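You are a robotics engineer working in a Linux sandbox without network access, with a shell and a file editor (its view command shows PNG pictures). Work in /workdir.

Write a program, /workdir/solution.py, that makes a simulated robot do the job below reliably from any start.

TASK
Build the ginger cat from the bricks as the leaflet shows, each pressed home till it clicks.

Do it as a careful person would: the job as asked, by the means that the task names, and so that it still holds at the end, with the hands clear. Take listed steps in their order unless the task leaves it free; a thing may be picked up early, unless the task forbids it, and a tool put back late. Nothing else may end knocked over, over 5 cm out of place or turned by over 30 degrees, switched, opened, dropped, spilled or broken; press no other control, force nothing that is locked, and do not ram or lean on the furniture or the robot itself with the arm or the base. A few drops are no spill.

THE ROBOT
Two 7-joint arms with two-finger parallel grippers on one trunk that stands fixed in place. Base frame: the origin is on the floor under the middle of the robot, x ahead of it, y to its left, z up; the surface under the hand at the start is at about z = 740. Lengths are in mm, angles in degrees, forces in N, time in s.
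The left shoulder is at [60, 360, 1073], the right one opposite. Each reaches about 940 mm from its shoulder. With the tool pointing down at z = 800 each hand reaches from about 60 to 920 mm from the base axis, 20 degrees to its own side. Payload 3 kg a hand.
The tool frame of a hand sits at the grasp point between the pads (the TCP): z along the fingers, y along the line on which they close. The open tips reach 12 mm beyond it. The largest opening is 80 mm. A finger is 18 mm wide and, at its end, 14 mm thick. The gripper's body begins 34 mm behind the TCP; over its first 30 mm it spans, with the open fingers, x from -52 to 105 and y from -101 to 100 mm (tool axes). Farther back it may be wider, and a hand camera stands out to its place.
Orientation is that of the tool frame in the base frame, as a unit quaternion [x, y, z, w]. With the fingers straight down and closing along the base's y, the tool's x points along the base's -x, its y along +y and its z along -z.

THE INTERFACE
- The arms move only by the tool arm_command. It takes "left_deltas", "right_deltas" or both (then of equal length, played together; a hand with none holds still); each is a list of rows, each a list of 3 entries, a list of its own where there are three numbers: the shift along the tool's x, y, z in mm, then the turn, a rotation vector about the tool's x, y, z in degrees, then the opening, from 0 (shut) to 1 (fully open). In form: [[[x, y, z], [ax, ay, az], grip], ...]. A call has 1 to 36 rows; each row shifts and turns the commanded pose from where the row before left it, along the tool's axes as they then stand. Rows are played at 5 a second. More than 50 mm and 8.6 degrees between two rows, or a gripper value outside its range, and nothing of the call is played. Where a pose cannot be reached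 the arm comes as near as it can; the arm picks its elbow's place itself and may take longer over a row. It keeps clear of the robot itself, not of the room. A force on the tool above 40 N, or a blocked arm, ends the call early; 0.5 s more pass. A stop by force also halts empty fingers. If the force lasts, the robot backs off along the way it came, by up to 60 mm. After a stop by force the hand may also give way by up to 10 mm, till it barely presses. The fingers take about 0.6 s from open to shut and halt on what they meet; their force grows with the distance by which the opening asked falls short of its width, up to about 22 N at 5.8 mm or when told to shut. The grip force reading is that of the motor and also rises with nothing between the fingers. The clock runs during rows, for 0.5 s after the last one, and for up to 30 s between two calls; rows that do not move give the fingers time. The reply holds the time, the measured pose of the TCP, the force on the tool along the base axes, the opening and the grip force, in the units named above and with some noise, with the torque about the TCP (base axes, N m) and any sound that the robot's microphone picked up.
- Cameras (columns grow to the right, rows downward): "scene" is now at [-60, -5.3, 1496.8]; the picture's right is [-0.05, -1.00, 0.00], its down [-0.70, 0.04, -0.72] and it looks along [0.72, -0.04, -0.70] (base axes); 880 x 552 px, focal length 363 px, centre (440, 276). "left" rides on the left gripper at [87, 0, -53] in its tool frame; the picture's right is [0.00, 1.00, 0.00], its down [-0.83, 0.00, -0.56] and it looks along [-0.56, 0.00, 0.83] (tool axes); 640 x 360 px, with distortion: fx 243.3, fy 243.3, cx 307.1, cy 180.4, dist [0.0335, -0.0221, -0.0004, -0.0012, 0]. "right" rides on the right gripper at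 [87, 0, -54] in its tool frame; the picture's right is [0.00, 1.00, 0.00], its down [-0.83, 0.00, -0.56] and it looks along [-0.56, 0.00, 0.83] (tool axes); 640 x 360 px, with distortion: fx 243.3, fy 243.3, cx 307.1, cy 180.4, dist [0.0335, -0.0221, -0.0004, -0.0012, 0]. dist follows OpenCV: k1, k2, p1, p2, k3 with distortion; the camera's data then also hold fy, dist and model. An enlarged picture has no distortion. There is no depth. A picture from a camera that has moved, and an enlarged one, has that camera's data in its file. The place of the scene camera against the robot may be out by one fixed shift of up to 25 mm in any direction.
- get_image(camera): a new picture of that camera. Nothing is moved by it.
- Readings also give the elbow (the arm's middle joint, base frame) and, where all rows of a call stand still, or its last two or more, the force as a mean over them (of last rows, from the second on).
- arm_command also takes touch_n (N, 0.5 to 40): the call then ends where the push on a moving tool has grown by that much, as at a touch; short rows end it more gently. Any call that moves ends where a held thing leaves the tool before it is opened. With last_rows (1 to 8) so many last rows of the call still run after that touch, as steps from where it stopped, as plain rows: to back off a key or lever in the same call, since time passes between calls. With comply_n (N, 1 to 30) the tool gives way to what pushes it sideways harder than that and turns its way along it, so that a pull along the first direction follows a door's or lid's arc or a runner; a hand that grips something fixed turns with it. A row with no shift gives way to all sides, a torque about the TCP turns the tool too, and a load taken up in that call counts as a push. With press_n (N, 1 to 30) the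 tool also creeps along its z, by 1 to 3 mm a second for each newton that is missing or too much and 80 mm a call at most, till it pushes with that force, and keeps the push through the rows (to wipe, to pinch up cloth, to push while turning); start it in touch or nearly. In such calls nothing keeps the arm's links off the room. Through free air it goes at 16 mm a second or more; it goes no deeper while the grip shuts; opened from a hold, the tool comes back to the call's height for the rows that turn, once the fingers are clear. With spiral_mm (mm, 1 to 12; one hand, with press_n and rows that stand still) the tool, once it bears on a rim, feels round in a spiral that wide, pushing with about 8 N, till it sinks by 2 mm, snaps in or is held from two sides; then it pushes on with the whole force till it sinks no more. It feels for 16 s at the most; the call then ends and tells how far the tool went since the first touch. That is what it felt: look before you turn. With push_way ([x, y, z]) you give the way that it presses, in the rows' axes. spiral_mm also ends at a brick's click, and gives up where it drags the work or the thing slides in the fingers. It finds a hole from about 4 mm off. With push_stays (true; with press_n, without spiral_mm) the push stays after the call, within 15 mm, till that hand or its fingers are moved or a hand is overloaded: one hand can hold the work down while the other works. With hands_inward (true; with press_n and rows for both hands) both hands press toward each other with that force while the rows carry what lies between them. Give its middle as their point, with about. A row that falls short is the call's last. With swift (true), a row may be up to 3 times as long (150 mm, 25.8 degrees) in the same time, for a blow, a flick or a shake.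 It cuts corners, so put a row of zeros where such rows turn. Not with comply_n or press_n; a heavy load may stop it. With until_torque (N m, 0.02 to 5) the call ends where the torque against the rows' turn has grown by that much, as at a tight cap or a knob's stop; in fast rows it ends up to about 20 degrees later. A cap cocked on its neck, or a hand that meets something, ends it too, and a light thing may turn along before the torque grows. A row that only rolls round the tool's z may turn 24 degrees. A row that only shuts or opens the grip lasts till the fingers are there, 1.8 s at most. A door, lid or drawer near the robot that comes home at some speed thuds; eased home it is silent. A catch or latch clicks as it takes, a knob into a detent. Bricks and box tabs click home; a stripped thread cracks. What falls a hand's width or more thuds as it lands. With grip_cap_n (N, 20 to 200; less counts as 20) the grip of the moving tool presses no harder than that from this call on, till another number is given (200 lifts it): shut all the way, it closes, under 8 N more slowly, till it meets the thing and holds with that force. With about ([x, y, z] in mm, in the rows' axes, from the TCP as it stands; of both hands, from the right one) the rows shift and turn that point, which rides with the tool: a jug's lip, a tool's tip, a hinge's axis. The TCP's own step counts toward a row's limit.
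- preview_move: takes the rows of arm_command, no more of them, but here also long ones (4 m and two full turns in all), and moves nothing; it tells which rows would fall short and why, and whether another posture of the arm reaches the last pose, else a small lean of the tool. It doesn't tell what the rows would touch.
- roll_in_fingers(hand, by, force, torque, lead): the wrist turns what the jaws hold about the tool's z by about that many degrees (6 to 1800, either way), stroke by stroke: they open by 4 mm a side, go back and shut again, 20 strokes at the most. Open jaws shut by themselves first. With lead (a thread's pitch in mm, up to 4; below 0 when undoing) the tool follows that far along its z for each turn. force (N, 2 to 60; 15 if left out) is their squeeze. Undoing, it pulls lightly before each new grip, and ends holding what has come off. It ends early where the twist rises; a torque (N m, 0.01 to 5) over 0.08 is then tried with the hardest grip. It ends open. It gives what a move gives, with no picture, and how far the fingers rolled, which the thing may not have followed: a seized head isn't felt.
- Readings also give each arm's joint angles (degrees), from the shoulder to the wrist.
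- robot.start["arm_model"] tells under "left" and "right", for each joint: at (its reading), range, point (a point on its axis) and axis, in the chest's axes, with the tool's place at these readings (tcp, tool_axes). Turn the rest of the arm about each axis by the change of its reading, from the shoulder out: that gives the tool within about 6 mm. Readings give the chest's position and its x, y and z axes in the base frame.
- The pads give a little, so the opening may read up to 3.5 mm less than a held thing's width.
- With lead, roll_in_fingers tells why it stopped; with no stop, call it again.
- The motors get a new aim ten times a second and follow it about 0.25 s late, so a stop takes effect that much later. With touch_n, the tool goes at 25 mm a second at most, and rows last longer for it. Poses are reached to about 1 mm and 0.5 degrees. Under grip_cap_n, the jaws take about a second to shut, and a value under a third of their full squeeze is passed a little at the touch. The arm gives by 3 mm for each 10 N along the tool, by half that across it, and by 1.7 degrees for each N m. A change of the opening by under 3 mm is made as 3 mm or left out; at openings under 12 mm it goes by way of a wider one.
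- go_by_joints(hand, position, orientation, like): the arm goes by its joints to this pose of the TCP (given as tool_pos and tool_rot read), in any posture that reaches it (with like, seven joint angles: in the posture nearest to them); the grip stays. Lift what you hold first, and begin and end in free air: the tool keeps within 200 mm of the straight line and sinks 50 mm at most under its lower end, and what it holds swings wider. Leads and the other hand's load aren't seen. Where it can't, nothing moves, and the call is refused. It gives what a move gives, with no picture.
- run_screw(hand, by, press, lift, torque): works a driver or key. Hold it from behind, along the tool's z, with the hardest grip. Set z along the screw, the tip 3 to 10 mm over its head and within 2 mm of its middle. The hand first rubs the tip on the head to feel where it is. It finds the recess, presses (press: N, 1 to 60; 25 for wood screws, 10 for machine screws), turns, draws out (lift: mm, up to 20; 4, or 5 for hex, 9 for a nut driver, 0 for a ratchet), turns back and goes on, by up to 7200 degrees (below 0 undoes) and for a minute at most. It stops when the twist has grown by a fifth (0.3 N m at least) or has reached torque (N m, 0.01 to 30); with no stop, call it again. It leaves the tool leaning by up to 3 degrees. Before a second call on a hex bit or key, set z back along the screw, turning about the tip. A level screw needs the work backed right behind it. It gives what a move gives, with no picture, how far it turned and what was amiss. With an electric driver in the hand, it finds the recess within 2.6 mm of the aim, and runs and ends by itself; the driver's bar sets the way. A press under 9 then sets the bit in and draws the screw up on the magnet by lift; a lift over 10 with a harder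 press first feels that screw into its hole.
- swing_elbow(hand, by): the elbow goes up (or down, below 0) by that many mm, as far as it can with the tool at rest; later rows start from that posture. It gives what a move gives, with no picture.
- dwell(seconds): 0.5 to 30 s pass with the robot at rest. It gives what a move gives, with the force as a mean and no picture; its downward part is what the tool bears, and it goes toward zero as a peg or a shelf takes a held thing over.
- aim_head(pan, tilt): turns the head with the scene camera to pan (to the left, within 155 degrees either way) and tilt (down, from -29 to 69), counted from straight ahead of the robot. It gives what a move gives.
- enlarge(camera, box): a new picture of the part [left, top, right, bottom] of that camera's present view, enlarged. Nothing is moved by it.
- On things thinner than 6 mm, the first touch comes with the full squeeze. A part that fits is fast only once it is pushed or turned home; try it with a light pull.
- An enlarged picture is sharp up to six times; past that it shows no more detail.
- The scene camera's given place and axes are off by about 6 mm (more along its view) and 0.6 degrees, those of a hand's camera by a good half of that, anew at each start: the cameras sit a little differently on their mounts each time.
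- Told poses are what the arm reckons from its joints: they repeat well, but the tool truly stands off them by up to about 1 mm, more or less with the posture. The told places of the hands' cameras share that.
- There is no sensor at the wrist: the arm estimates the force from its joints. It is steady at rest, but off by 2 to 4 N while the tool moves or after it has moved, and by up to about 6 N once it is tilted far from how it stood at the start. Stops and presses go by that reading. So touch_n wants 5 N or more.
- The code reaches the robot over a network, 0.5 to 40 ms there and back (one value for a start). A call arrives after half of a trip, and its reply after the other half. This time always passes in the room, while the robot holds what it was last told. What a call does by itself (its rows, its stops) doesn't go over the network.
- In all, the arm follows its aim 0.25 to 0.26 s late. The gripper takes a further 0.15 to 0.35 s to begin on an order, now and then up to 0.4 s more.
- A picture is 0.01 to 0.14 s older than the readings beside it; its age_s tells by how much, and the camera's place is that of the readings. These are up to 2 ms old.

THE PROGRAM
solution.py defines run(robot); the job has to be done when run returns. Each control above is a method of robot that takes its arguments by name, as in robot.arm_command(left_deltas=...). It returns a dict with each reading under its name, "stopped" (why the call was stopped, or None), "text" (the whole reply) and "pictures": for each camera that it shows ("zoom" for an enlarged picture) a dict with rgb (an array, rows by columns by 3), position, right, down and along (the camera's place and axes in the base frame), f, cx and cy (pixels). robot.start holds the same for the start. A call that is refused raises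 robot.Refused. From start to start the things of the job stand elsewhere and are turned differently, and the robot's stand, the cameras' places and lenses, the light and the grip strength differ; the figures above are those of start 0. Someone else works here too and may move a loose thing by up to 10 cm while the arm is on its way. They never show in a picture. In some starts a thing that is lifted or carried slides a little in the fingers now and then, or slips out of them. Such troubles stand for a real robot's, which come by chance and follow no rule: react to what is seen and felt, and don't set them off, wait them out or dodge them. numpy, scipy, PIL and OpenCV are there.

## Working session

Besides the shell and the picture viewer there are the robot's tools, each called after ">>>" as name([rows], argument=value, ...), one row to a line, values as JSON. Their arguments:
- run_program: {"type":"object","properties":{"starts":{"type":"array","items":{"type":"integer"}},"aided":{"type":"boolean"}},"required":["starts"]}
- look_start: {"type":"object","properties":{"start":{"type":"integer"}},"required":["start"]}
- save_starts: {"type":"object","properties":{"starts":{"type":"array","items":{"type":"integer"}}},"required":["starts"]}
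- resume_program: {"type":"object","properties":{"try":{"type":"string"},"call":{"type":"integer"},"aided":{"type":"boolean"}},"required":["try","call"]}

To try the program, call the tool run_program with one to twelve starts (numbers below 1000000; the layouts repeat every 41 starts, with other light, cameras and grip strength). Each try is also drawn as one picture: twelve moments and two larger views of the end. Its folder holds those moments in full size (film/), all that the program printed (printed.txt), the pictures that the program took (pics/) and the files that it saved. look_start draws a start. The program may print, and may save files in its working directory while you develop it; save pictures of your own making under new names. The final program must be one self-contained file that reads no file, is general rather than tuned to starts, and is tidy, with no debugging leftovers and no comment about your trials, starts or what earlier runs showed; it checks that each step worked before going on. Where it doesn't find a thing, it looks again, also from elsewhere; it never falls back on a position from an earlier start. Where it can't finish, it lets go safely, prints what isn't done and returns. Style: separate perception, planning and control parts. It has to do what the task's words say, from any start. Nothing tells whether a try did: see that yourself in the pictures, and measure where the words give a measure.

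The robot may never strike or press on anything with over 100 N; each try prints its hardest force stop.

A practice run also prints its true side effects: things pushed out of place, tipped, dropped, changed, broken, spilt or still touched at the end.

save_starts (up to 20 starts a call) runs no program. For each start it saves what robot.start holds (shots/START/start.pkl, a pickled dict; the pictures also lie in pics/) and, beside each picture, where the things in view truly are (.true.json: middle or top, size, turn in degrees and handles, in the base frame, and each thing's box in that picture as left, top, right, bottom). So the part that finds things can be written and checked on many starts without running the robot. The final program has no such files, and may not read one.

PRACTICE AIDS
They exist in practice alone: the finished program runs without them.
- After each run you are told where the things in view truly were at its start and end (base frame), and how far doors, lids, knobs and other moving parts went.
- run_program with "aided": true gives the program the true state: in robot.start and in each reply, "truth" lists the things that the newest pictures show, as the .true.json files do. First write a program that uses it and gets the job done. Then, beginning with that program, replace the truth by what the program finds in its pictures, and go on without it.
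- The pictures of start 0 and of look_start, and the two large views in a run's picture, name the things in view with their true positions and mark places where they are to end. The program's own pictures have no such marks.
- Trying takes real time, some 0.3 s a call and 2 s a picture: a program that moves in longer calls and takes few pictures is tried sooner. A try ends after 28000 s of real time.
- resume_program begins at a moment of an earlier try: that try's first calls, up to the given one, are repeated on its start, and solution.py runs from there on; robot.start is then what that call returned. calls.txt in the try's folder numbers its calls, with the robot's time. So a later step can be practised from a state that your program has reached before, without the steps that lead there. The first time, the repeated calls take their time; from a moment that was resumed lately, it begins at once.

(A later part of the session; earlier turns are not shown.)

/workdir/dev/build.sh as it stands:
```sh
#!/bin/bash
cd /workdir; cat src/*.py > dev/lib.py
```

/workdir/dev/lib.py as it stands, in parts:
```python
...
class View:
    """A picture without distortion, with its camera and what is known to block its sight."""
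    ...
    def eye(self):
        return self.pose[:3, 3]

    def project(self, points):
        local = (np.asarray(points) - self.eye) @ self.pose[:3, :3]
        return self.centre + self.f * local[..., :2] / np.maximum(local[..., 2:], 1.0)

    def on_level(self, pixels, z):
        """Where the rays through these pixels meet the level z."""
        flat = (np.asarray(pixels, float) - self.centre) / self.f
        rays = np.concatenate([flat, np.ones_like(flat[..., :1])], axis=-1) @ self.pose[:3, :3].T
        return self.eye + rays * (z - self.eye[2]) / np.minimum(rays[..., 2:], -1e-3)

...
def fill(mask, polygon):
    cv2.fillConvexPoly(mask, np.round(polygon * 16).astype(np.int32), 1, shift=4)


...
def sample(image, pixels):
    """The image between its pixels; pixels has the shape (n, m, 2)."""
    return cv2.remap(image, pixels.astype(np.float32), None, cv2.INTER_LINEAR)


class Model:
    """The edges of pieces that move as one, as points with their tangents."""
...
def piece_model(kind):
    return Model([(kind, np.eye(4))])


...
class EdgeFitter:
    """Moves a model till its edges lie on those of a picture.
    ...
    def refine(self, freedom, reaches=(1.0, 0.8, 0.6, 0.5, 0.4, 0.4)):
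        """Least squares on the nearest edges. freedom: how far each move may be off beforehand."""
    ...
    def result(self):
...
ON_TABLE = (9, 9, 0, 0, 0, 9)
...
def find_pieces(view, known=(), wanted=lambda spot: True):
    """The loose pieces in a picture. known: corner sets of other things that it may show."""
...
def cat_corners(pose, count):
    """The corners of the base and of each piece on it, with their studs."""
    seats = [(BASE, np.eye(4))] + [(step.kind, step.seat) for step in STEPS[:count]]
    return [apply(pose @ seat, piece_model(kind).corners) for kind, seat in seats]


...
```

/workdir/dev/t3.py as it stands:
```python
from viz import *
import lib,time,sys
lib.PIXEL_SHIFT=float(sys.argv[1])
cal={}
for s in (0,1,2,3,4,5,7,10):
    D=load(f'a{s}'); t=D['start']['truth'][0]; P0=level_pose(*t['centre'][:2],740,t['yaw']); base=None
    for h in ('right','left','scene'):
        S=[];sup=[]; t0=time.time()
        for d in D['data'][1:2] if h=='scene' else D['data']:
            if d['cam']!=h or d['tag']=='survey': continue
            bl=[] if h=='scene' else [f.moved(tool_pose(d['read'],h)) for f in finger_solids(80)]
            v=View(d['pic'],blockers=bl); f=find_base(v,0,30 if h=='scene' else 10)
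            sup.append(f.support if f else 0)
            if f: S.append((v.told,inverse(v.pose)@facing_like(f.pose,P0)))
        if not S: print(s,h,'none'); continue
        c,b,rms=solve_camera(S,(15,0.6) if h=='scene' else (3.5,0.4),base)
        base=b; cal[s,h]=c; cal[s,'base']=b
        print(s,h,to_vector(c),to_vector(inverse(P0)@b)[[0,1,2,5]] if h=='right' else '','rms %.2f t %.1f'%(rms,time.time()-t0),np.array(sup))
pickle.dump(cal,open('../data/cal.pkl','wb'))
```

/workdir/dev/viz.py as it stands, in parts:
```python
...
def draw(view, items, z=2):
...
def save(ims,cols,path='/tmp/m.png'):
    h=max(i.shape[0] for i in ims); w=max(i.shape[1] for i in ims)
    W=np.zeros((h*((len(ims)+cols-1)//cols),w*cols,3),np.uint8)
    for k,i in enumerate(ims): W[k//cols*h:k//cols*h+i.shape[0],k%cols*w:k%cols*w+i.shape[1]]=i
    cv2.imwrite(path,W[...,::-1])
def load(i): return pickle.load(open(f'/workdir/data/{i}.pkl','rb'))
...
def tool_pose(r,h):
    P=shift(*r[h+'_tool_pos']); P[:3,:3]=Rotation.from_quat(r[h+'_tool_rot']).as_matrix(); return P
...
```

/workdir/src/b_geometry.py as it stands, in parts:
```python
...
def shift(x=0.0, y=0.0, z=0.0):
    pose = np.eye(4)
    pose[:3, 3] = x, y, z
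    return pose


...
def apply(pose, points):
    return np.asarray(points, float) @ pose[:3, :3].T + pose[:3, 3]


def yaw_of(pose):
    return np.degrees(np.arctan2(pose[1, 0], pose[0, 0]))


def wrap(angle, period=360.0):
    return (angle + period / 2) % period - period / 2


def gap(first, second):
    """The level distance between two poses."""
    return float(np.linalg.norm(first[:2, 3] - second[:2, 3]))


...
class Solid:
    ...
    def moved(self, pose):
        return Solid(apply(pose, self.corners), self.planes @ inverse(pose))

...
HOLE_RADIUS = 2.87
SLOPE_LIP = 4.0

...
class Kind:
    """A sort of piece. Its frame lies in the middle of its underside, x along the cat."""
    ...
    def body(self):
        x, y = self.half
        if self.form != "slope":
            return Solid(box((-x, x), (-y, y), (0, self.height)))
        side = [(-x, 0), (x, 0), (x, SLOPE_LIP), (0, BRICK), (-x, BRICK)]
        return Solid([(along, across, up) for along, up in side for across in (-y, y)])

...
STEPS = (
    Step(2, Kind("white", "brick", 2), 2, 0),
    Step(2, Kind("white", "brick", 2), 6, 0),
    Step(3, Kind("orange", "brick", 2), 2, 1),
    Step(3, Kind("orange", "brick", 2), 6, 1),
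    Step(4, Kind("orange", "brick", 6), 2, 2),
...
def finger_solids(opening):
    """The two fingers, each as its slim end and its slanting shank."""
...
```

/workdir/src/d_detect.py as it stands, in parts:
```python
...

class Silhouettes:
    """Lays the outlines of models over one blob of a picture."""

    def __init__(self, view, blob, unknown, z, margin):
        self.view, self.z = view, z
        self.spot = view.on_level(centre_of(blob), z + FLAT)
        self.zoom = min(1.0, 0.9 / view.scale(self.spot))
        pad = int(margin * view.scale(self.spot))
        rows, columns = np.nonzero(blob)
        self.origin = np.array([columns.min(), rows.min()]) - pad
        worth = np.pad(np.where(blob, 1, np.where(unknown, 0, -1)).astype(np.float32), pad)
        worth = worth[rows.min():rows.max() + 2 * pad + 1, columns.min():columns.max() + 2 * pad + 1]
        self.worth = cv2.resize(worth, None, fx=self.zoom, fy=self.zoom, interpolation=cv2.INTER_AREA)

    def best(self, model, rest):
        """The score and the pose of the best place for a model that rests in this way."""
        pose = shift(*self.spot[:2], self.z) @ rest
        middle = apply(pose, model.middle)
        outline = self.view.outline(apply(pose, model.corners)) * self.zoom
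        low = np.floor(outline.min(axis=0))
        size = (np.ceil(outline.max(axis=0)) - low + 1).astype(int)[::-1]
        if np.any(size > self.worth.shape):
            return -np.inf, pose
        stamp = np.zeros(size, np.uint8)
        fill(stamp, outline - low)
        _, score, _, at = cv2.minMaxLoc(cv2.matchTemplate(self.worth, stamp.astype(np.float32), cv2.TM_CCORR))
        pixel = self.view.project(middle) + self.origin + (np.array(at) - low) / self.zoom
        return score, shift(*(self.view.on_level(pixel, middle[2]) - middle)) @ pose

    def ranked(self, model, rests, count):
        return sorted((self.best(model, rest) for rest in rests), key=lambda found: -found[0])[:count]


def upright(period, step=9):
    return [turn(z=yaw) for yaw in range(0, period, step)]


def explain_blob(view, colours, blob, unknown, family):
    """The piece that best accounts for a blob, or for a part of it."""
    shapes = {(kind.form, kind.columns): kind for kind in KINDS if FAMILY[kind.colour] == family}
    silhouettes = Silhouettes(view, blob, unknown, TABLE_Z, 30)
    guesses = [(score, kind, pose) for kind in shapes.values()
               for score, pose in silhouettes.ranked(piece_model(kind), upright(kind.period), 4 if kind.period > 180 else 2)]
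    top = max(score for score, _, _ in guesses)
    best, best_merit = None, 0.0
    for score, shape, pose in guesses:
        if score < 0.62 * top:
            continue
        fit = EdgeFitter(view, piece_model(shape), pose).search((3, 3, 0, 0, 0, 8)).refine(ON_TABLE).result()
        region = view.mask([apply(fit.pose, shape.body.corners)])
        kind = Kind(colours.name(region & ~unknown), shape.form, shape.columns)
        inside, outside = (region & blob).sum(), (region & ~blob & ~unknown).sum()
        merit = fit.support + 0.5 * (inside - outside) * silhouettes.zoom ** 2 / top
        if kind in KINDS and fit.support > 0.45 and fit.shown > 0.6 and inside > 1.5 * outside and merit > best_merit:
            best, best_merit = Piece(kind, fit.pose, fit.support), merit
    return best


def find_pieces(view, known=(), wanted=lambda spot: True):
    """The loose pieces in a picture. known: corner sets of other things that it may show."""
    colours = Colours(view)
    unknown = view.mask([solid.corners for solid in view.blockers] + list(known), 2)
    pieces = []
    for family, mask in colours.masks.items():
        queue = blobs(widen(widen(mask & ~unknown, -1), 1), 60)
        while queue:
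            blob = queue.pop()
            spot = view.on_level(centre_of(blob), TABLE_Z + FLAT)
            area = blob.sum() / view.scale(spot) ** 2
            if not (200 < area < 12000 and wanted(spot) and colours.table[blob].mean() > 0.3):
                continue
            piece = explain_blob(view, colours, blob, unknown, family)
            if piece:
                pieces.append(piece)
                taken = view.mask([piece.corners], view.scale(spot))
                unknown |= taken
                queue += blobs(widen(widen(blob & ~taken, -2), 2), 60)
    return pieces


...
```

View /tmp/m.png

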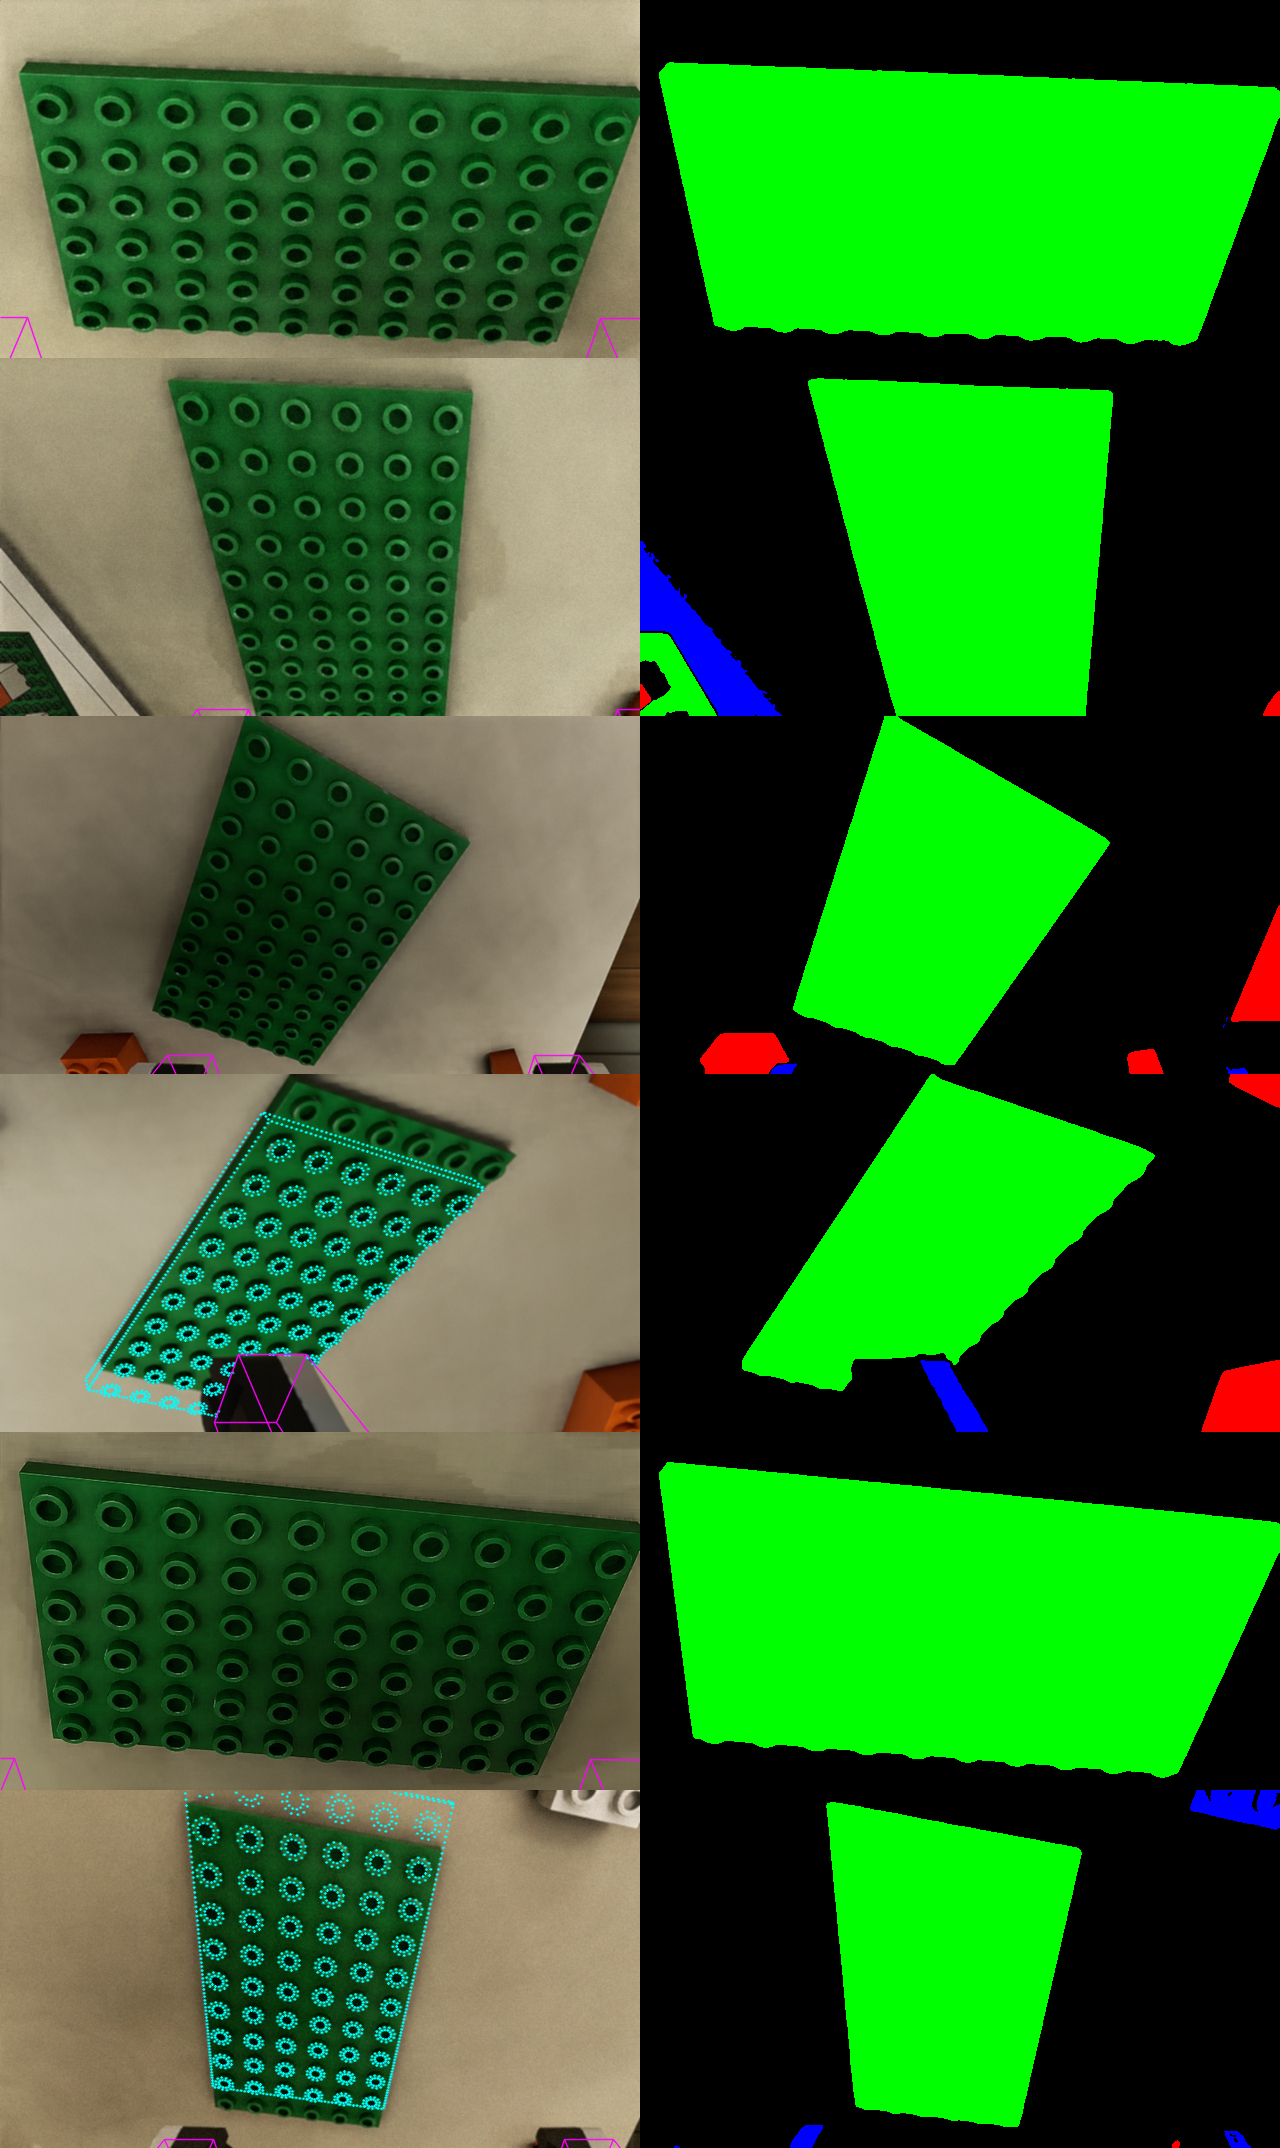

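```bash
cd /workdir && python3 - <<'E'
p='src/d_detect.py'; s=open(p).read()
old=s[s.index("class Silhouettes:"):s.index("def upright(")]
new='''class Silhouettes:
    """Lays the outlines of models over one blob, seen from above on the level z, 1 mm a cell."""

    def __init__(self, view, blob, unknown, z, margin):
        self.eye, self.z = view.eye, z
        rim = view.on_level(cv2.convexHull(cv2.findNonZero(blob.astype(np.uint8)))[:, 0], z)[:, :2]
        self.spot = (rim.min(axis=0) + rim.max(axis=0)) / 2
        reach = np.minimum(rim.max(axis=0) - self.spot, 200) + margin
        self.origin = self.spot - reach
        xs, ys = np.meshgrid(*(start + np.arange(2 * size) for start, size in zip(self.origin, reach)))
        pixels = view.project(np.dstack([xs, ys, np.full_like(xs, z)]))
        self.worth = sample(np.where(blob, 1, np.where(unknown, 0, -1)).astype(np.float32), pixels)
        self.worth /= max(self.worth.clip(min=0).sum(), 1)

    def best(self, model, rest):
        """The best place for a model that rests in this way, with the share of the blob it explains."""
        pose = shift(*self.spot, self.z) @ rest
        rays = apply(pose, model.corners) - self.eye
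        cast = self.eye[:2] + rays[:, :2] * (self.z - self.eye[2]) / rays[:, 2:]
        low = cast.min(axis=0)
        size = (np.ceil(cast.max(axis=0) - low) + 1).astype(int)[::-1]
        if np.any(size > self.worth.shape):
            return -np.inf, pose
        stamp = np.zeros(size, np.uint8)
        fill(stamp, cv2.convexHull((cast - low).astype(np.float32))[:, 0])
        _, score, _, at = cv2.minMaxLoc(cv2.matchTemplate(self.worth, stamp.astype(np.float32), cv2.TM_CCORR))
        parallax = (self.eye[2] - apply(pose, model.middle)[2]) / (self.eye[2] - self.z)
        return score, shift(*(self.origin + at - low) * parallax) @ pose

    def ranked(self, model, rests, count):
        return sorted((self.best(model, rest) for rest in rests), key=lambda found: -found[0])[:count]


'''
s=s.replace(old,new)
s=s.replace("merit = fit.support + 0.5 * (inside - outside) * silhouettes.zoom ** 2 / top","merit = fit.support + 0.5 * (inside - outside) / (blob.sum() * top)")
open(p,'w').write(s)
E
dev/build.sh; cd dev; python3 t3.py 0.5; python3 t3.py 0 | grep right;  python3 t3.py 1 | grep right
```

```text
0 right [-2.11 -6.14  7.26  0.04 -0.43  0.23] [ 0.25  0.72 -0.18  0.03] rms 0.16 t 2.3 [0.89 0.87 0.86 0.88 0.9  0.83 0.87]
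0 left [-2.11  1.59 -4.64 -0.12  0.25 -0.02]  rms 0.25 t 1.0 [0.88 0.85 0.85]
0 scene [-10.81 -10.3  -20.32   0.13  -0.3    0.16]  rms 0.03 t 0.4 [0.89]
1 right [ 1.48  3.45  5.49 -0.39  0.12  0.25] [ 0.65  0.33  0.32 -0.24] rms 0.24 t 2.2 [0.88 0.88 0.86 0.87 0.9  0.8  0.85]
1 left [-0.52 -0.21 -3.86 -0.33 -0.01 -0.02]  rms 0.13 t 0.9 [0.86 0.88 0.85]
1 scene [-3.59 -9.94 -4.61  0.43  0.1   0.25]  rms 0.03 t 0.7 [0.88]
2 right [-2.4  -1.96  2.75  0.31 -0.08 -0.33] [-0.38  0.77  0.49  0.38] rms 0.25 t 2.2 [0.87 0.86 0.86 0.88 0.88 0.82 0.85]
2 left [-0.42  2.22  4.64 -0.05  0.17 -0.19]  rms 0.16 t 1.0 [0.82 0.83 0.8 ]
2 scene [ -5.46   2.15 -18.31   0.    -0.29   0.12]  rms 0.02 t 0.4 [0.86]
3 right [ 2.28 -1.2   6.58  0.02 -0.25 -0.31] [ 0.71  0.33 -0.3  -0.07] rms 0.20 t 2.3 [0.88 0.88 0.86 0.87 0.88 0.8  0.86]
3 left [-1.87  1.87 -5.09  0.03  0.02 -0.49]  rms 0.13 t 1.0 [0.85 0.84 0.85]
3 scene [  0.17 -13.03   3.66   0.34   0.33  -0.26]  rms 0.03 t 0.7 [0.88]
4 right [ 1.19  1.38  4.02 -0.11  0.43 -0.11] [ 0.28 -1.35 -0.1  -0.37] rms 0.21 t 2.7 [0.86 0.88 0.87 0.86 0.87 0.79 0.88]
4 left [ 1.61  0.67 -5.46 -0.24  0.18  0.55]  rms 0.52 t 1.2 [0.85 0.81 0.84]
4 scene [  8.88  -8.11 -17.01   0.09   0.05   0.08]  rms 0.03 t 0.5 [0.88]
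5 right [  3.3    2.01 -10.44  -0.4   -0.22  -0.12] [ 0.4  -0.69  0.09  0.34] rms 0.21 t 2.3 [0.88 0.85 0.86 0.86 0.87 0.78 0.87]
5 left [ 1.73 -1.98  0.19 -0.13  0.34  0.06]  rms 0.19 t 1.1 [0.86 0.86 0.88]
5 scene [  3.95 -11.65  -9.74   0.09   0.32  -0.17]  rms 0.03 t 0.5 [0.87]
7 right [-2.9  -1.69  6.85 -0.12  0.    0.12] [-0.56  1.15 -0.13  0.45] rms 0.20 t 2.3 [0.89 0.88 0.88 0.89 0.91 0.86 0.87]
7 left [-2.32 -0.27  2.42  0.44  0.19 -0.22]  rms 0.25 t 1.0 [0.85 0.86 0.86]
7 scene [ -3.32  -8.94 -18.47  -0.25  -0.43  -0.15]  rms 0.07 t 0.4 [0.85]
10 right [-1.76  0.54  0.35 -0.14 -0.23  0.12] [-0.35  0.46  0.25  0.27] rms 0.17 t 2.7 [0.85 0.84 0.85 0.83 0.86 0.78 0.78]
10 left [-0.26 -2.07  3.05  0.18  0.35  0.33]  rms 0.35 t 1.2 [0.87 0.87 0.86]
10 scene [ -2.25   0.57 -14.07  -0.2   -0.13   0.09]  rms 0.02 t 0.5 [0.84]
0 right [-1.91 -5.92  7.27  0.04 -0.43  0.26] [ 0.23  0.76 -0.23 -0.03] rms 0.20 t 2.3 [0.89 0.87 0.86 0.88 0.9  0.84 0.87]
1 right [ 1.71  3.71  5.48 -0.38  0.11  0.3 ] [ 0.65  0.38  0.27 -0.31] rms 0.29 t 2.1 [0.88 0.88 0.86 0.87 0.9  0.8  0.84]
2 right [-2.17 -1.72  2.76  0.31 -0.08 -0.3 ] [-0.39  0.82  0.43  0.32] rms 0.30 t 2.1 [0.86 0.86 0.86 0.88 0.89 0.82 0.85]
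3 right [ 2.49 -0.96  6.56  0.02 -0.25 -0.28] [ 0.71  0.37 -0.33 -0.13] rms 0.24 t 2.3 [0.88 0.88 0.86 0.87 0.88 0.8  0.86]
4 right [ 1.38  1.59  4.   -0.11  0.44 -0.09] [ 0.28 -1.31 -0.12 -0.41] rms 0.24 t 2.7 [0.86 0.88 0.87 0.86 0.87 0.79 0.88]
5 right [  3.54   2.25 -10.44  -0.4   -0.22  -0.08] [ 0.39 -0.65  0.04  0.27] rms 0.27 t 2.3 [0.88 0.85 0.86 0.86 0.87 0.78 0.87]
7 right [-2.68 -1.48  6.86 -0.13 -0.    0.16] [-0.57  1.19 -0.19  0.38] rms 0.23 t 2.3 [0.89 0.89 0.88 0.89 0.92 0.86 0.87]
10 right [-1.48  0.85  0.3  -0.13 -0.24  0.16] [-0.34  0.5   0.25  0.2 ] rms 0.19 t 2.7 [0.85 0.84 0.85 0.83 0.86 0.78 0.78]
0 right [-2.32 -6.36  7.25  0.04 -0.43  0.2 ] [ 0.26  0.68 -0.14  0.09] rms 0.14 t 2.2 [0.89 0.87 0.86 0.88 0.89 0.83 0.87]
1 right [ 1.25  3.18  5.49 -0.39  0.12  0.21] [ 0.66  0.28  0.37 -0.16] rms 0.20 t 2.1 [0.88 0.88 0.86 0.87 0.9  0.8  0.85]
2 right [-2.63 -2.19  2.74  0.31 -0.07 -0.37] [-0.37  0.73  0.55  0.45] rms 0.22 t 2.2 [0.87 0.86 0.86 0.88 0.88 0.82 0.85]
3 right [ 2.07 -1.43  6.59  0.02 -0.25 -0.35] [ 0.72  0.29 -0.27 -0.01] rms 0.17 t 2.3 [0.88 0.88 0.86 0.87 0.88 0.8  0.86]
4 right [ 0.99  1.15  4.05 -0.11  0.43 -0.13] [ 0.28 -1.38 -0.09 -0.33] rms 0.20 t 2.6 [0.86 0.88 0.87 0.86 0.87 0.79 0.88]
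5 right [  3.07   1.77 -10.44  -0.4   -0.21  -0.16] [ 0.41 -0.74  0.14  0.4 ] rms 0.16 t 2.4 [0.88 0.85 0.86 0.86 0.87 0.78 0.87]
7 right [-3.12 -1.9   6.84 -0.12  0.01  0.09] [-0.55  1.12 -0.08  0.51] rms 0.19 t 2.4 [0.89 0.88 0.88 0.89 0.91 0.86 0.87]
10 right [-1.94  0.17  0.48 -0.16 -0.24  0.07] [-0.4   0.39  0.22  0.33] rms 0.15 t 2.7 [0.85 0.84 0.85 0.83 0.86 0.78 0.78]
```

```bash
cd /workdir/dev; python3 t3.py 0.5 >/dev/null; cat > t5.py <<'E'
from viz import *
import sys,time
cal=pickle.load(open('../data/cal.pkl','rb'))
for s in map(int,sys.argv[1:]):
    D=load(f'a{s}'); T=D['start']['truth']; ims=[]; allp=[]
    for i in (0,1,2,4,5,13,14):
        d=D['data'][i]; h=d['cam']; t0=time.time()
        bl=[] if h=='scene' else [f.moved(tool_pose(d['read'],h)) for f in finger_solids(80)]
        v=View(d['pic'],cal[s,h],bl)
        ps=find_pieces(v,cat_corners(cal[s,'base'],0))
        ims.append(draw(v,[(piece_model(p.kind),p.pose,f'{p.kind} {p.support:.2f}') for p in ps],1))
        out=[]
        for p in ps:
            t=min(T,key=lambda t:np.linalg.norm(np.array(t['centre'][:2])-p.pose[:2,3]))
            e=p.pose[:2,3]-t['centre'][:2]
            if np.linalg.norm(e)<15: out.append(f"{p.kind}|{t['name']} e={e[0]:.1f},{e[1]:.1f},{wrap(yaw_of(p.pose)-t['yaw'],90):.0f} s={p.support:.2f}")
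            else: out.append(f"{p.kind}|??? {p.pose[:2,3].round()} s={p.support:.2f}")
        print(s,i,h,'%.1fs'%(time.time()-t0)); print('   '+'\n   '.join(out))
    save(ims,2)
E
python3 t5.py 0
```

```text
0 0 scene 1.4s
   brown 1x2 brick|brown one-by-two brick e=0.6,-0.3,1 s=0.83
   orange 2x2 slope|??? [ 918. -443.] s=0.77
   brown 2x2 brick|brown two-by-two brick e=0.3,-0.2,-0 s=0.83
   orange 2x2 tile|orange two-by-two building tile e=1.0,-0.6,0 s=0.86
   red 2x2 plate|red two-by-two building plate e=0.0,-0.3,-0 s=0.84
   orange 2x2 brick|orange two-by-two brick e=0.4,-0.3,-1 s=0.83
   orange 2x6 brick|orange two-by-six brick e=0.4,0.1,0 s=0.85
   white 2x2 brick|white two-by-two brick e=0.4,0.1,0 s=0.79
   white 2x2 brick|white two-by-two brick e=0.5,-0.0,-0 s=0.78
   white 2x2 brick|white two-by-two brick e=0.3,0.4,0 s=0.78
0 1 scene 1.6s
   brown 1x2 brick|brown one-by-two brick e=0.6,-0.3,1 s=0.85
   orange 1x2 brick|orange one-by-two brick e=-0.1,-0.3,-0 s=0.82
   brown 2x2 brick|brown two-by-two brick e=0.3,-0.2,-0 s=0.82
   orange 2x2 brick|orange two-by-two brick e=0.5,0.0,1 s=0.85
   orange 2x2 brick|orange two-by-two brick e=0.5,-0.1,0 s=0.81
   orange 2x3 brick|orange two-by-three brick e=-0.3,0.4,-0 s=0.84
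   green 1x2 brick|green one-by-two brick e=-0.0,0.1,-0 s=0.85
   white 1x2 brick|??? [723. 155.] s=0.68
   white 2x2 brick|white two-by-two brick e=0.5,0.0,0 s=0.79
0 2 scene 1.0s
   orange 1x2 brick|orange two-by-two brick e=-3.6,6.6,0 s=0.75
   orange 2x2 slope|??? [770. 309.] s=0.75
   orange 2x2 brick|orange two-by-two brick e=0.5,0.1,1 s=0.84
   orange 2x4 plate|??? [795. 211.] s=0.85
   green 1x2 brick|green one-by-two brick e=0.0,0.2,-0 s=0.86
   green 1x2 brick|??? [574. 192.] s=0.85
   white 1x2 brick|??? [624. 246.] s=0.81
   white 2x4 brick|white two-by-four brick e=-0.6,0.2,0 s=0.79
0 4 right 0.8s
   brown 2x2 brick|brown two-by-two brick e=-0.8,-0.4,2 s=0.67
   orange 2x2 tile|orange two-by-two building tile e=1.0,-0.8,0 s=0.82
   red 2x2 plate|red two-by-two building plate e=-0.2,-0.8,-0 s=0.84
   orange 2x2 brick|orange two-by-two brick e=0.3,-0.4,-0 s=0.81
   orange 2x6 brick|orange two-by-six brick e=-0.7,-0.1,0 s=0.73
   white 2x2 brick|white two-by-two brick e=0.0,-0.0,0 s=0.75
   white 2x2 brick|white two-by-two brick e=-0.0,0.2,1 s=0.80
0 5 right 1.0s
   brown 2x2 brick|brown two-by-two brick e=0.2,0.2,0 s=0.65
   orange 1x2 brick|orange one-by-two brick e=0.1,-0.2,-1 s=0.78
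   orange 2x2 brick|orange two-by-two brick e=0.7,0.1,2 s=0.69
   red 2x2 plate|red two-by-two building plate e=0.4,-0.4,-0 s=0.83
   orange 2x6 brick|orange two-by-six brick e=-0.1,0.5,0 s=0.74
   orange 2x3 brick|orange two-by-three brick e=-0.0,0.1,-0 s=0.84
   white 1x2 brick|white two-by-two brick e=2.2,-7.4,1 s=0.71
   white 2x2 brick|white two-by-two brick e=0.8,-0.1,0 s=0.84
0 13 left 0.6s
   orange 2x2 slope|??? [771. 309.] s=0.72
   orange 2x2 brick|orange two-by-two brick e=1.2,-0.1,1 s=0.74
   orange 2x4 plate|??? [796. 211.] s=0.76
   white 1x2 brick|??? [625. 245.] s=0.85
   white 2x4 brick|white two-by-four brick e=0.3,-0.2,1 s=0.78
0 14 left 0.9s
   orange 1x2 brick|orange one-by-two brick e=0.1,-0.5,-0 s=0.79
   orange 2x2 brick|orange two-by-two brick e=0.3,0.2,1 s=0.77
   orange 2x2 slope|??? [770. 309.] s=0.65
   orange 2x2 brick|orange two-by-two brick e=0.6,0.1,0 s=0.75
   orange 2x4 plate|??? [795. 211.] s=0.78
   orange 2x3 brick|orange two-by-three brick e=0.1,-0.1,-0 s=0.86
   green 1x2 brick|green one-by-two brick e=0.2,-0.2,0 s=0.79
   white 1x2 brick|??? [624. 245.] s=0.79
   white 2x4 brick|white two-by-four brick e=-0.7,0.0,0 s=0.81
```

View /tmp/m.png

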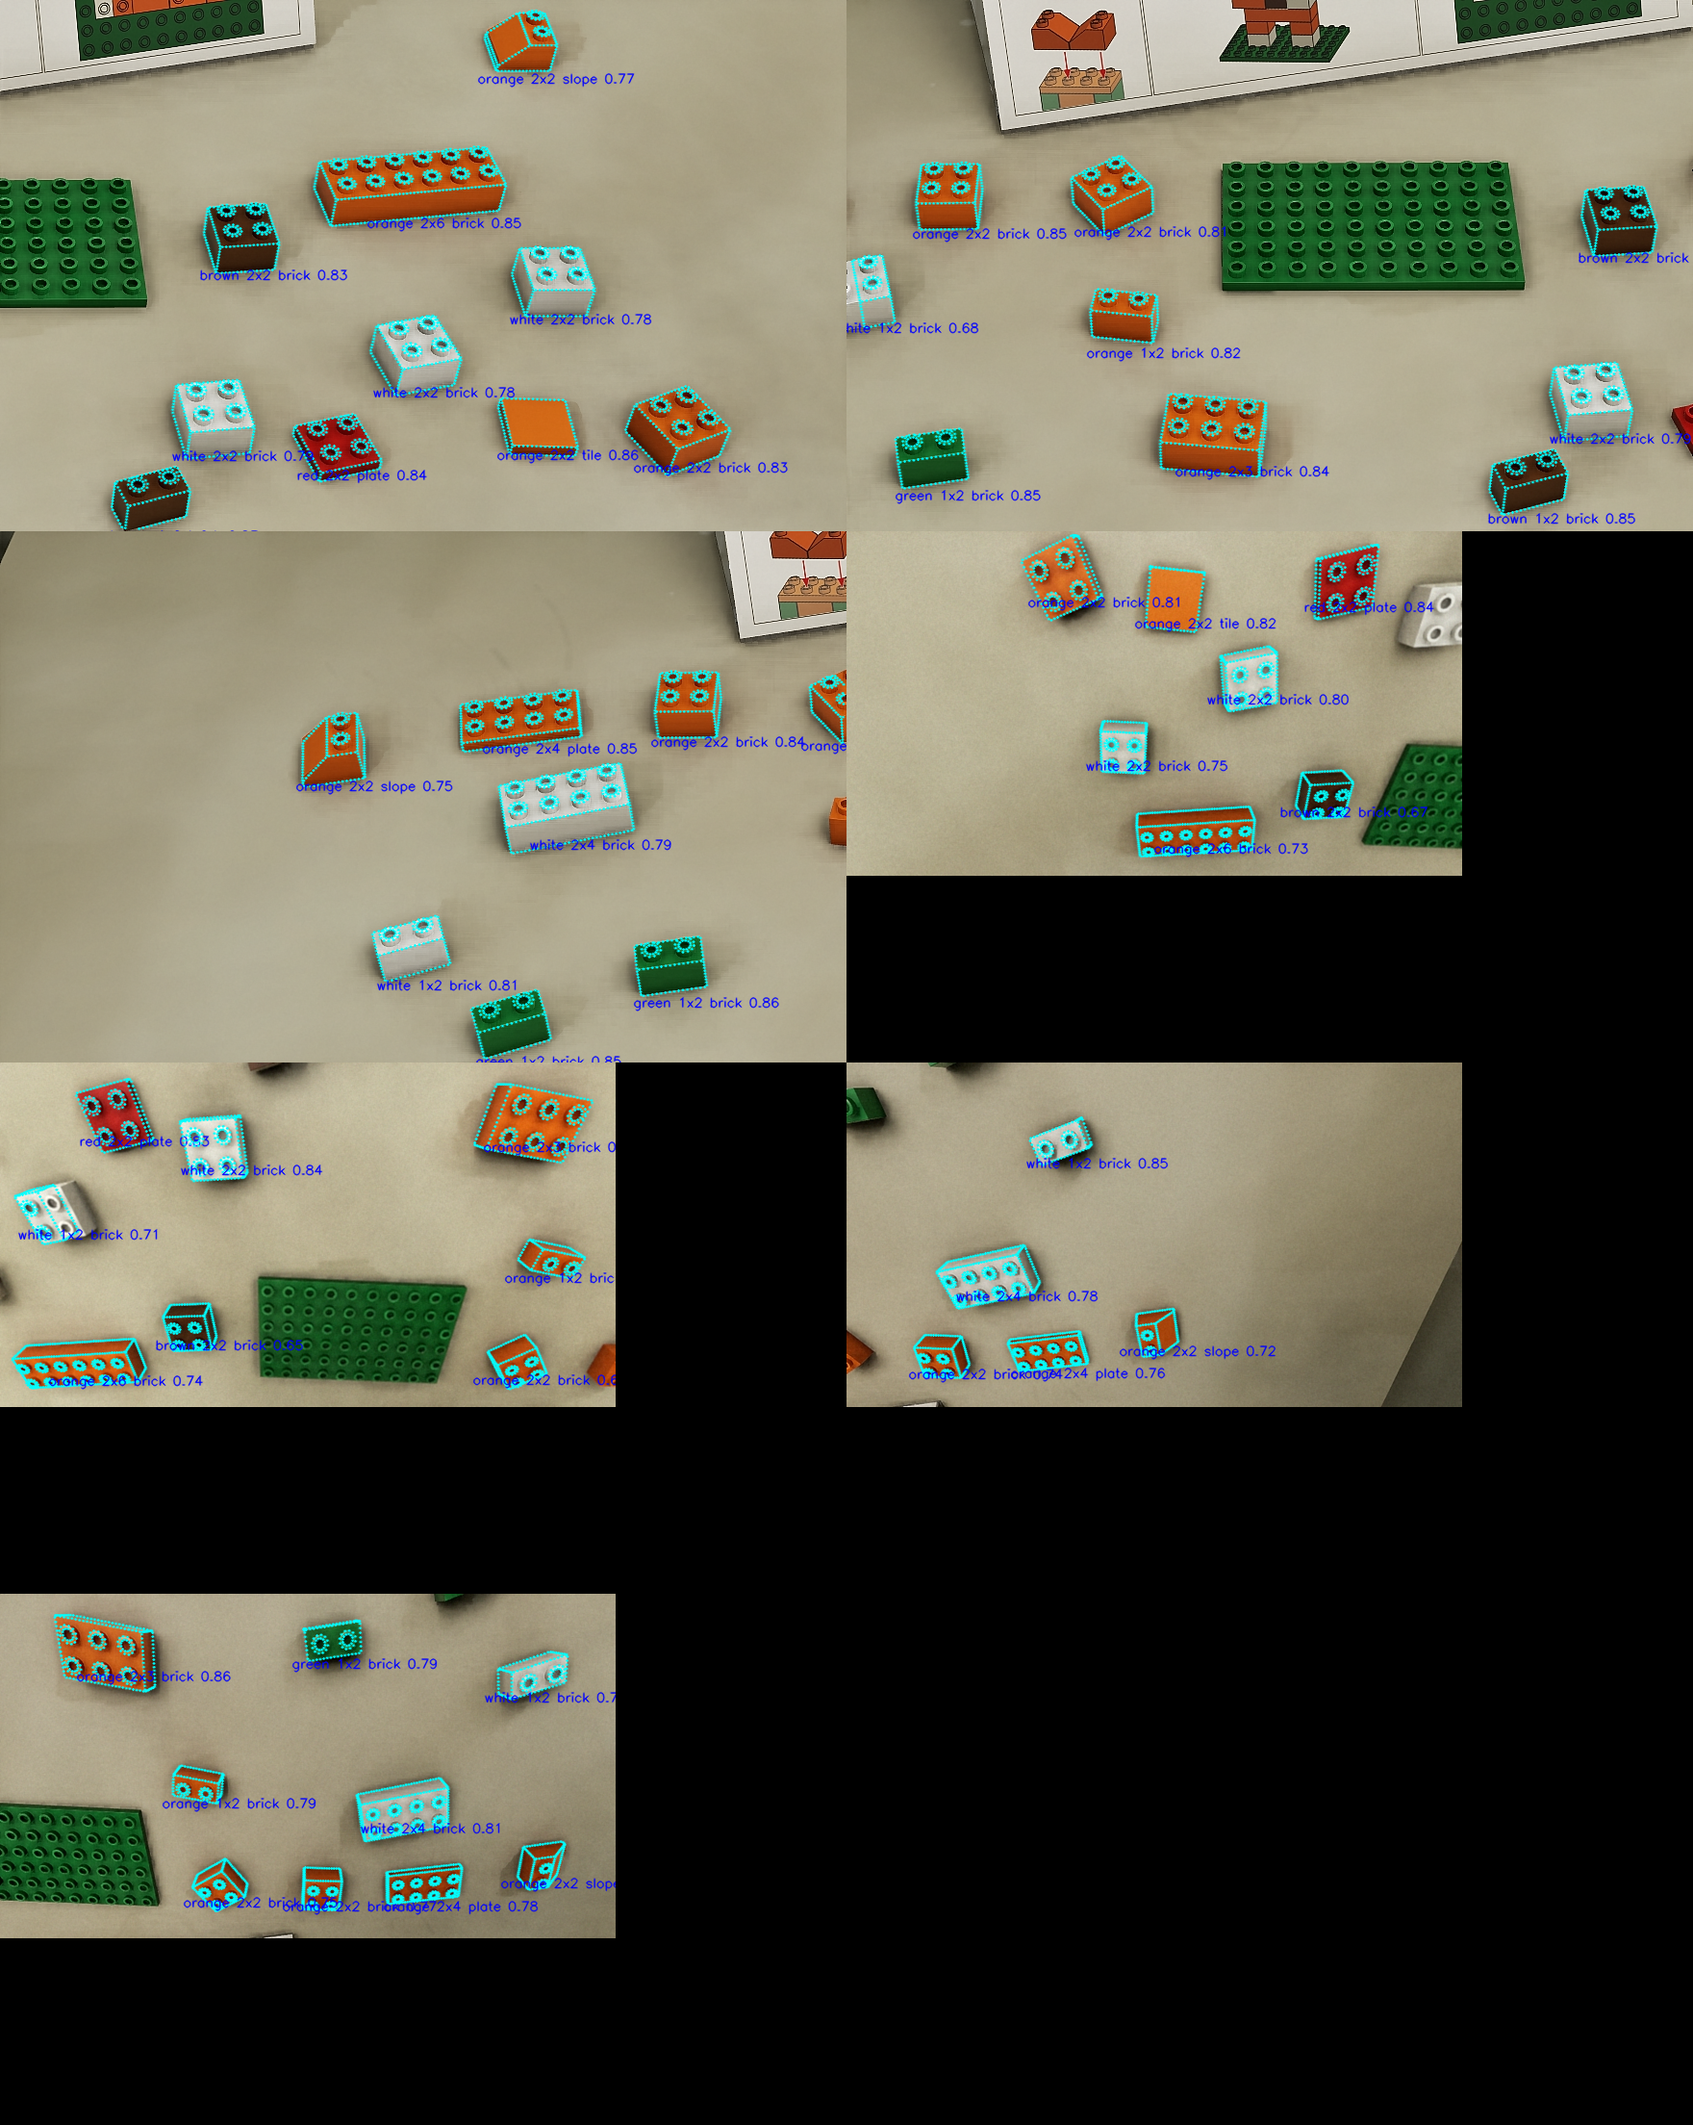

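```bash
cd /workdir/dev; cat > t6.py <<'E'
from viz import *
import sys,time,lib
cal=pickle.load(open('../data/cal.pkl','rb'))
K=Kind('orange','slope',2); cases=[]; ims=[]
for s in (0,1,2,3,4,5,7,10):
    D=load(f'a{s}')
    for i in (0,1,2):
        d=D['data'][i]; v=View(d['pic'],cal[s,'scene'])
        for p in find_pieces(v,cat_corners(cal[s,'base'],0)):
            if p.kind==K:
                cases.append((v,p.pose)); u=v.project(p.pose[:3,3]+[0,0,10]).astype(int)
                if min(u)>60 and u[0]<820 and u[1]<490: ims.append(cv2.resize(v.rgb[u[1]-55:u[1]+55,u[0]-55:u[0]+55].astype(np.uint8),None,fx=3,fy=3,interpolation=cv2.INTER_CUBIC))
save(ims[:12],4)
for lip in (1.5,2,2.5,3,3.4,4,4.5,5):
    lib.SLOPE_LIP=lip; Kind.body.fget.cache_clear(); m=Model([(K,np.eye(4))])
    print(lip,np.mean([EdgeFitter(v,m,p).refine(ON_TABLE).result().support for v,p in cases]),len(cases))
E
python3 t6.py
```

```text
1.5 0.7026257758324203 16
2 0.7070538781956386 16
2.5 0.7105881179064071 16
3 0.7150009259915964 16
3.4 0.720102377206453 16
4 0.7300061486420707 16
4.5 0.7371393376848453 16
5 0.7452507684549073 16
```

View /tmp/m.png

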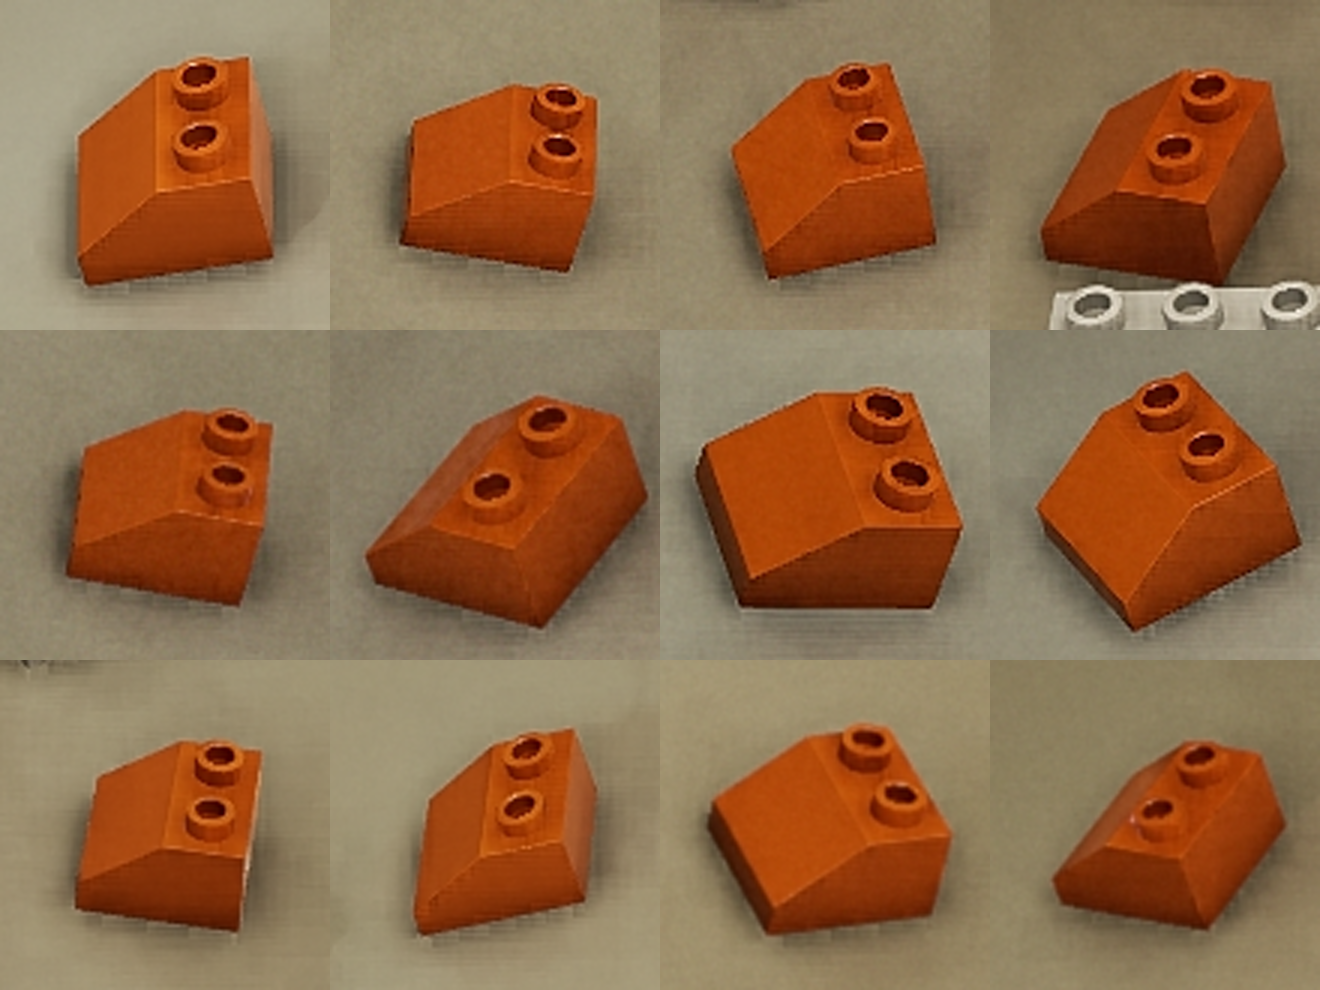

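```bash
cd /workdir/dev; sed -i 's/for lip in (.*):/for lip in (5.5,6,6.4,6.8,7.2,7.6,8):/' t6.py; python3 t6.py; cat > t5.py <<'E'
from viz import *
import sys,time,collections
cal=pickle.load(open('../data/cal.pkl','rb'))
want=collections.Counter(s.kind for s in STEPS)
for s in map(int,sys.argv[1:]):
    D=load(f'a{s}'); T=D['start']['truth']; ims=[]; allp=[]
    for i in (0,1,2,4,5,13,14):
        d=D['data'][i]; h=d['cam']; t0=time.time()
        bl=[] if h=='scene' else [f.moved(tool_pose(d['read'],h)) for f in finger_solids(80)]
        v=View(d['pic'],cal[s,h],bl)
        ps=find_pieces(v,cat_corners(cal[s,'base'],0))
        ims.append(draw(v,[(piece_model(p.kind),p.pose,f'{p.kind} {p.support:.2f}') for p in ps],1))
        for p in ps:
            m=[q for q in allp if gap(q.pose,p.pose)<14]
            if h=='scene':
                if not m: allp.append(p)
            if m and (m[0].kind!=p.kind or gap(m[0].pose,p.pose)>1.5) or (not m and h!='scene'): print('  ',s,i,h,p.kind,p.pose[:2,3].round(),'%.2f'%p.support,'vs',m and (str(m[0].kind),round(gap(m[0].pose,p.pose),1)))
    got=collections.Counter(p.kind for p in allp)
    print(s,'missing',[str(k) for k in want-got],'extra',[str(k) for k in got-want],'min support',np.sort([p.support for p in allp])[:4])
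    save(ims,2,f'/tmp/m{s}.png')
E
cd ..; python3 - <<'E'
p='src/d_detect.py'; s=open(p).read()
s=s.replace("""            if not (200 < area < 12000 and wanted(spot) and colours.table[blob].mean() > 0.3):
                continue
""","""            cut = blob[[0, -1]].any() or blob[:, [0, -1]].any()
            if cut or not (200 < area < 12000 and wanted(spot) and colours.table[blob].mean() > 0.3):
                continue
""")
open(p,'w').write(s)
E
sed -i 's/^SLOPE_LIP = 4.0/SLOPE_LIP = 6.4/' src/b_geometry.py; dev/build.sh; cd dev; python3 t5.py 0 1 2 3 4 5 7 10
```

```text
5.5 0.7515931368142961 16
6 0.7555553691636778 16
6.4 0.7601545134980006 16
6.8 0.762641531874714 16
7.2 0.7598089596603651 16
7.6 0.7557247911258211 16
8 0.7481422233582271 16
   0 5 right white 1x2 brick [ 665. -324.] 0.71 vs ('white 2x2 brick', 8.0)
0 missing [] extra [] min support [0.78 0.78 0.78 0.79]
1 missing [] extra [] min support [0.73 0.75 0.77 0.77]
2 missing ['orange 2x2 slope'] extra [] min support [0.74 0.75 0.78 0.78]
3 missing ['white 2x2 brick'] extra [] min support [0.72 0.73 0.74 0.75]
   4 13 left orange 2x2 brick [809.  81.] 0.62 vs ('orange 2x2 brick', 1.5)
   4 13 left orange 2x4 plate [801. 216.] 0.68 vs ('orange 2x4 plate', 1.5)
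   4 14 left orange 2x2 brick [807.  80.] 0.64 vs ('orange 2x2 brick', 1.6)
4 missing ['white 2x2 brick'] extra [] min support [0.77 0.77 0.77 0.77]
   5 1 scene white 1x2 brick [ 625. -198.] 0.77 vs ('white 2x2 brick', 8.1)
   5 4 right white 2x2 brick [ 714. -222.] 0.68 vs ('white 1x2 brick', 8.4)
   5 5 right white 2x2 brick [ 714. -222.] 0.71 vs ('white 1x2 brick', 8.3)
   5 14 left white 1x2 brick [694. 294.] 0.76 vs ('white 1x2 brick', 1.7)
5 missing ['white 2x2 brick'] extra ['white 1x2 brick'] min support [0.68 0.72 0.75 0.76]
   7 4 right white 2x2 brick [ 643. -327.] 0.83 vs ('white 1x2 brick', 7.9)
   7 13 left white 1x2 brick [648. 288.] 0.85 vs ('white 1x2 brick', 1.7)
7 missing ['white 2x2 brick'] extra ['white 1x2 brick'] min support [0.61 0.68 0.73 0.74]
   10 13 left white 1x2 brick [617. 277.] 0.87 vs ('white 1x2 brick', 2.0)
   10 13 left white 2x4 brick [709. 186.] 0.77 vs ('white 2x4 brick', 2.0)
   10 14 left green 1x2 brick [698.  85.] 0.82 vs ('green 1x2 brick', 1.6)
   10 14 left white 2x4 brick [709. 186.] 0.79 vs ('white 2x4 brick', 1.6)
10 missing ['white 2x2 brick', 'orange 2x2 slope'] extra ['white 1x2 brick'] min support [0.57 0.71 0.71 0.73]
```

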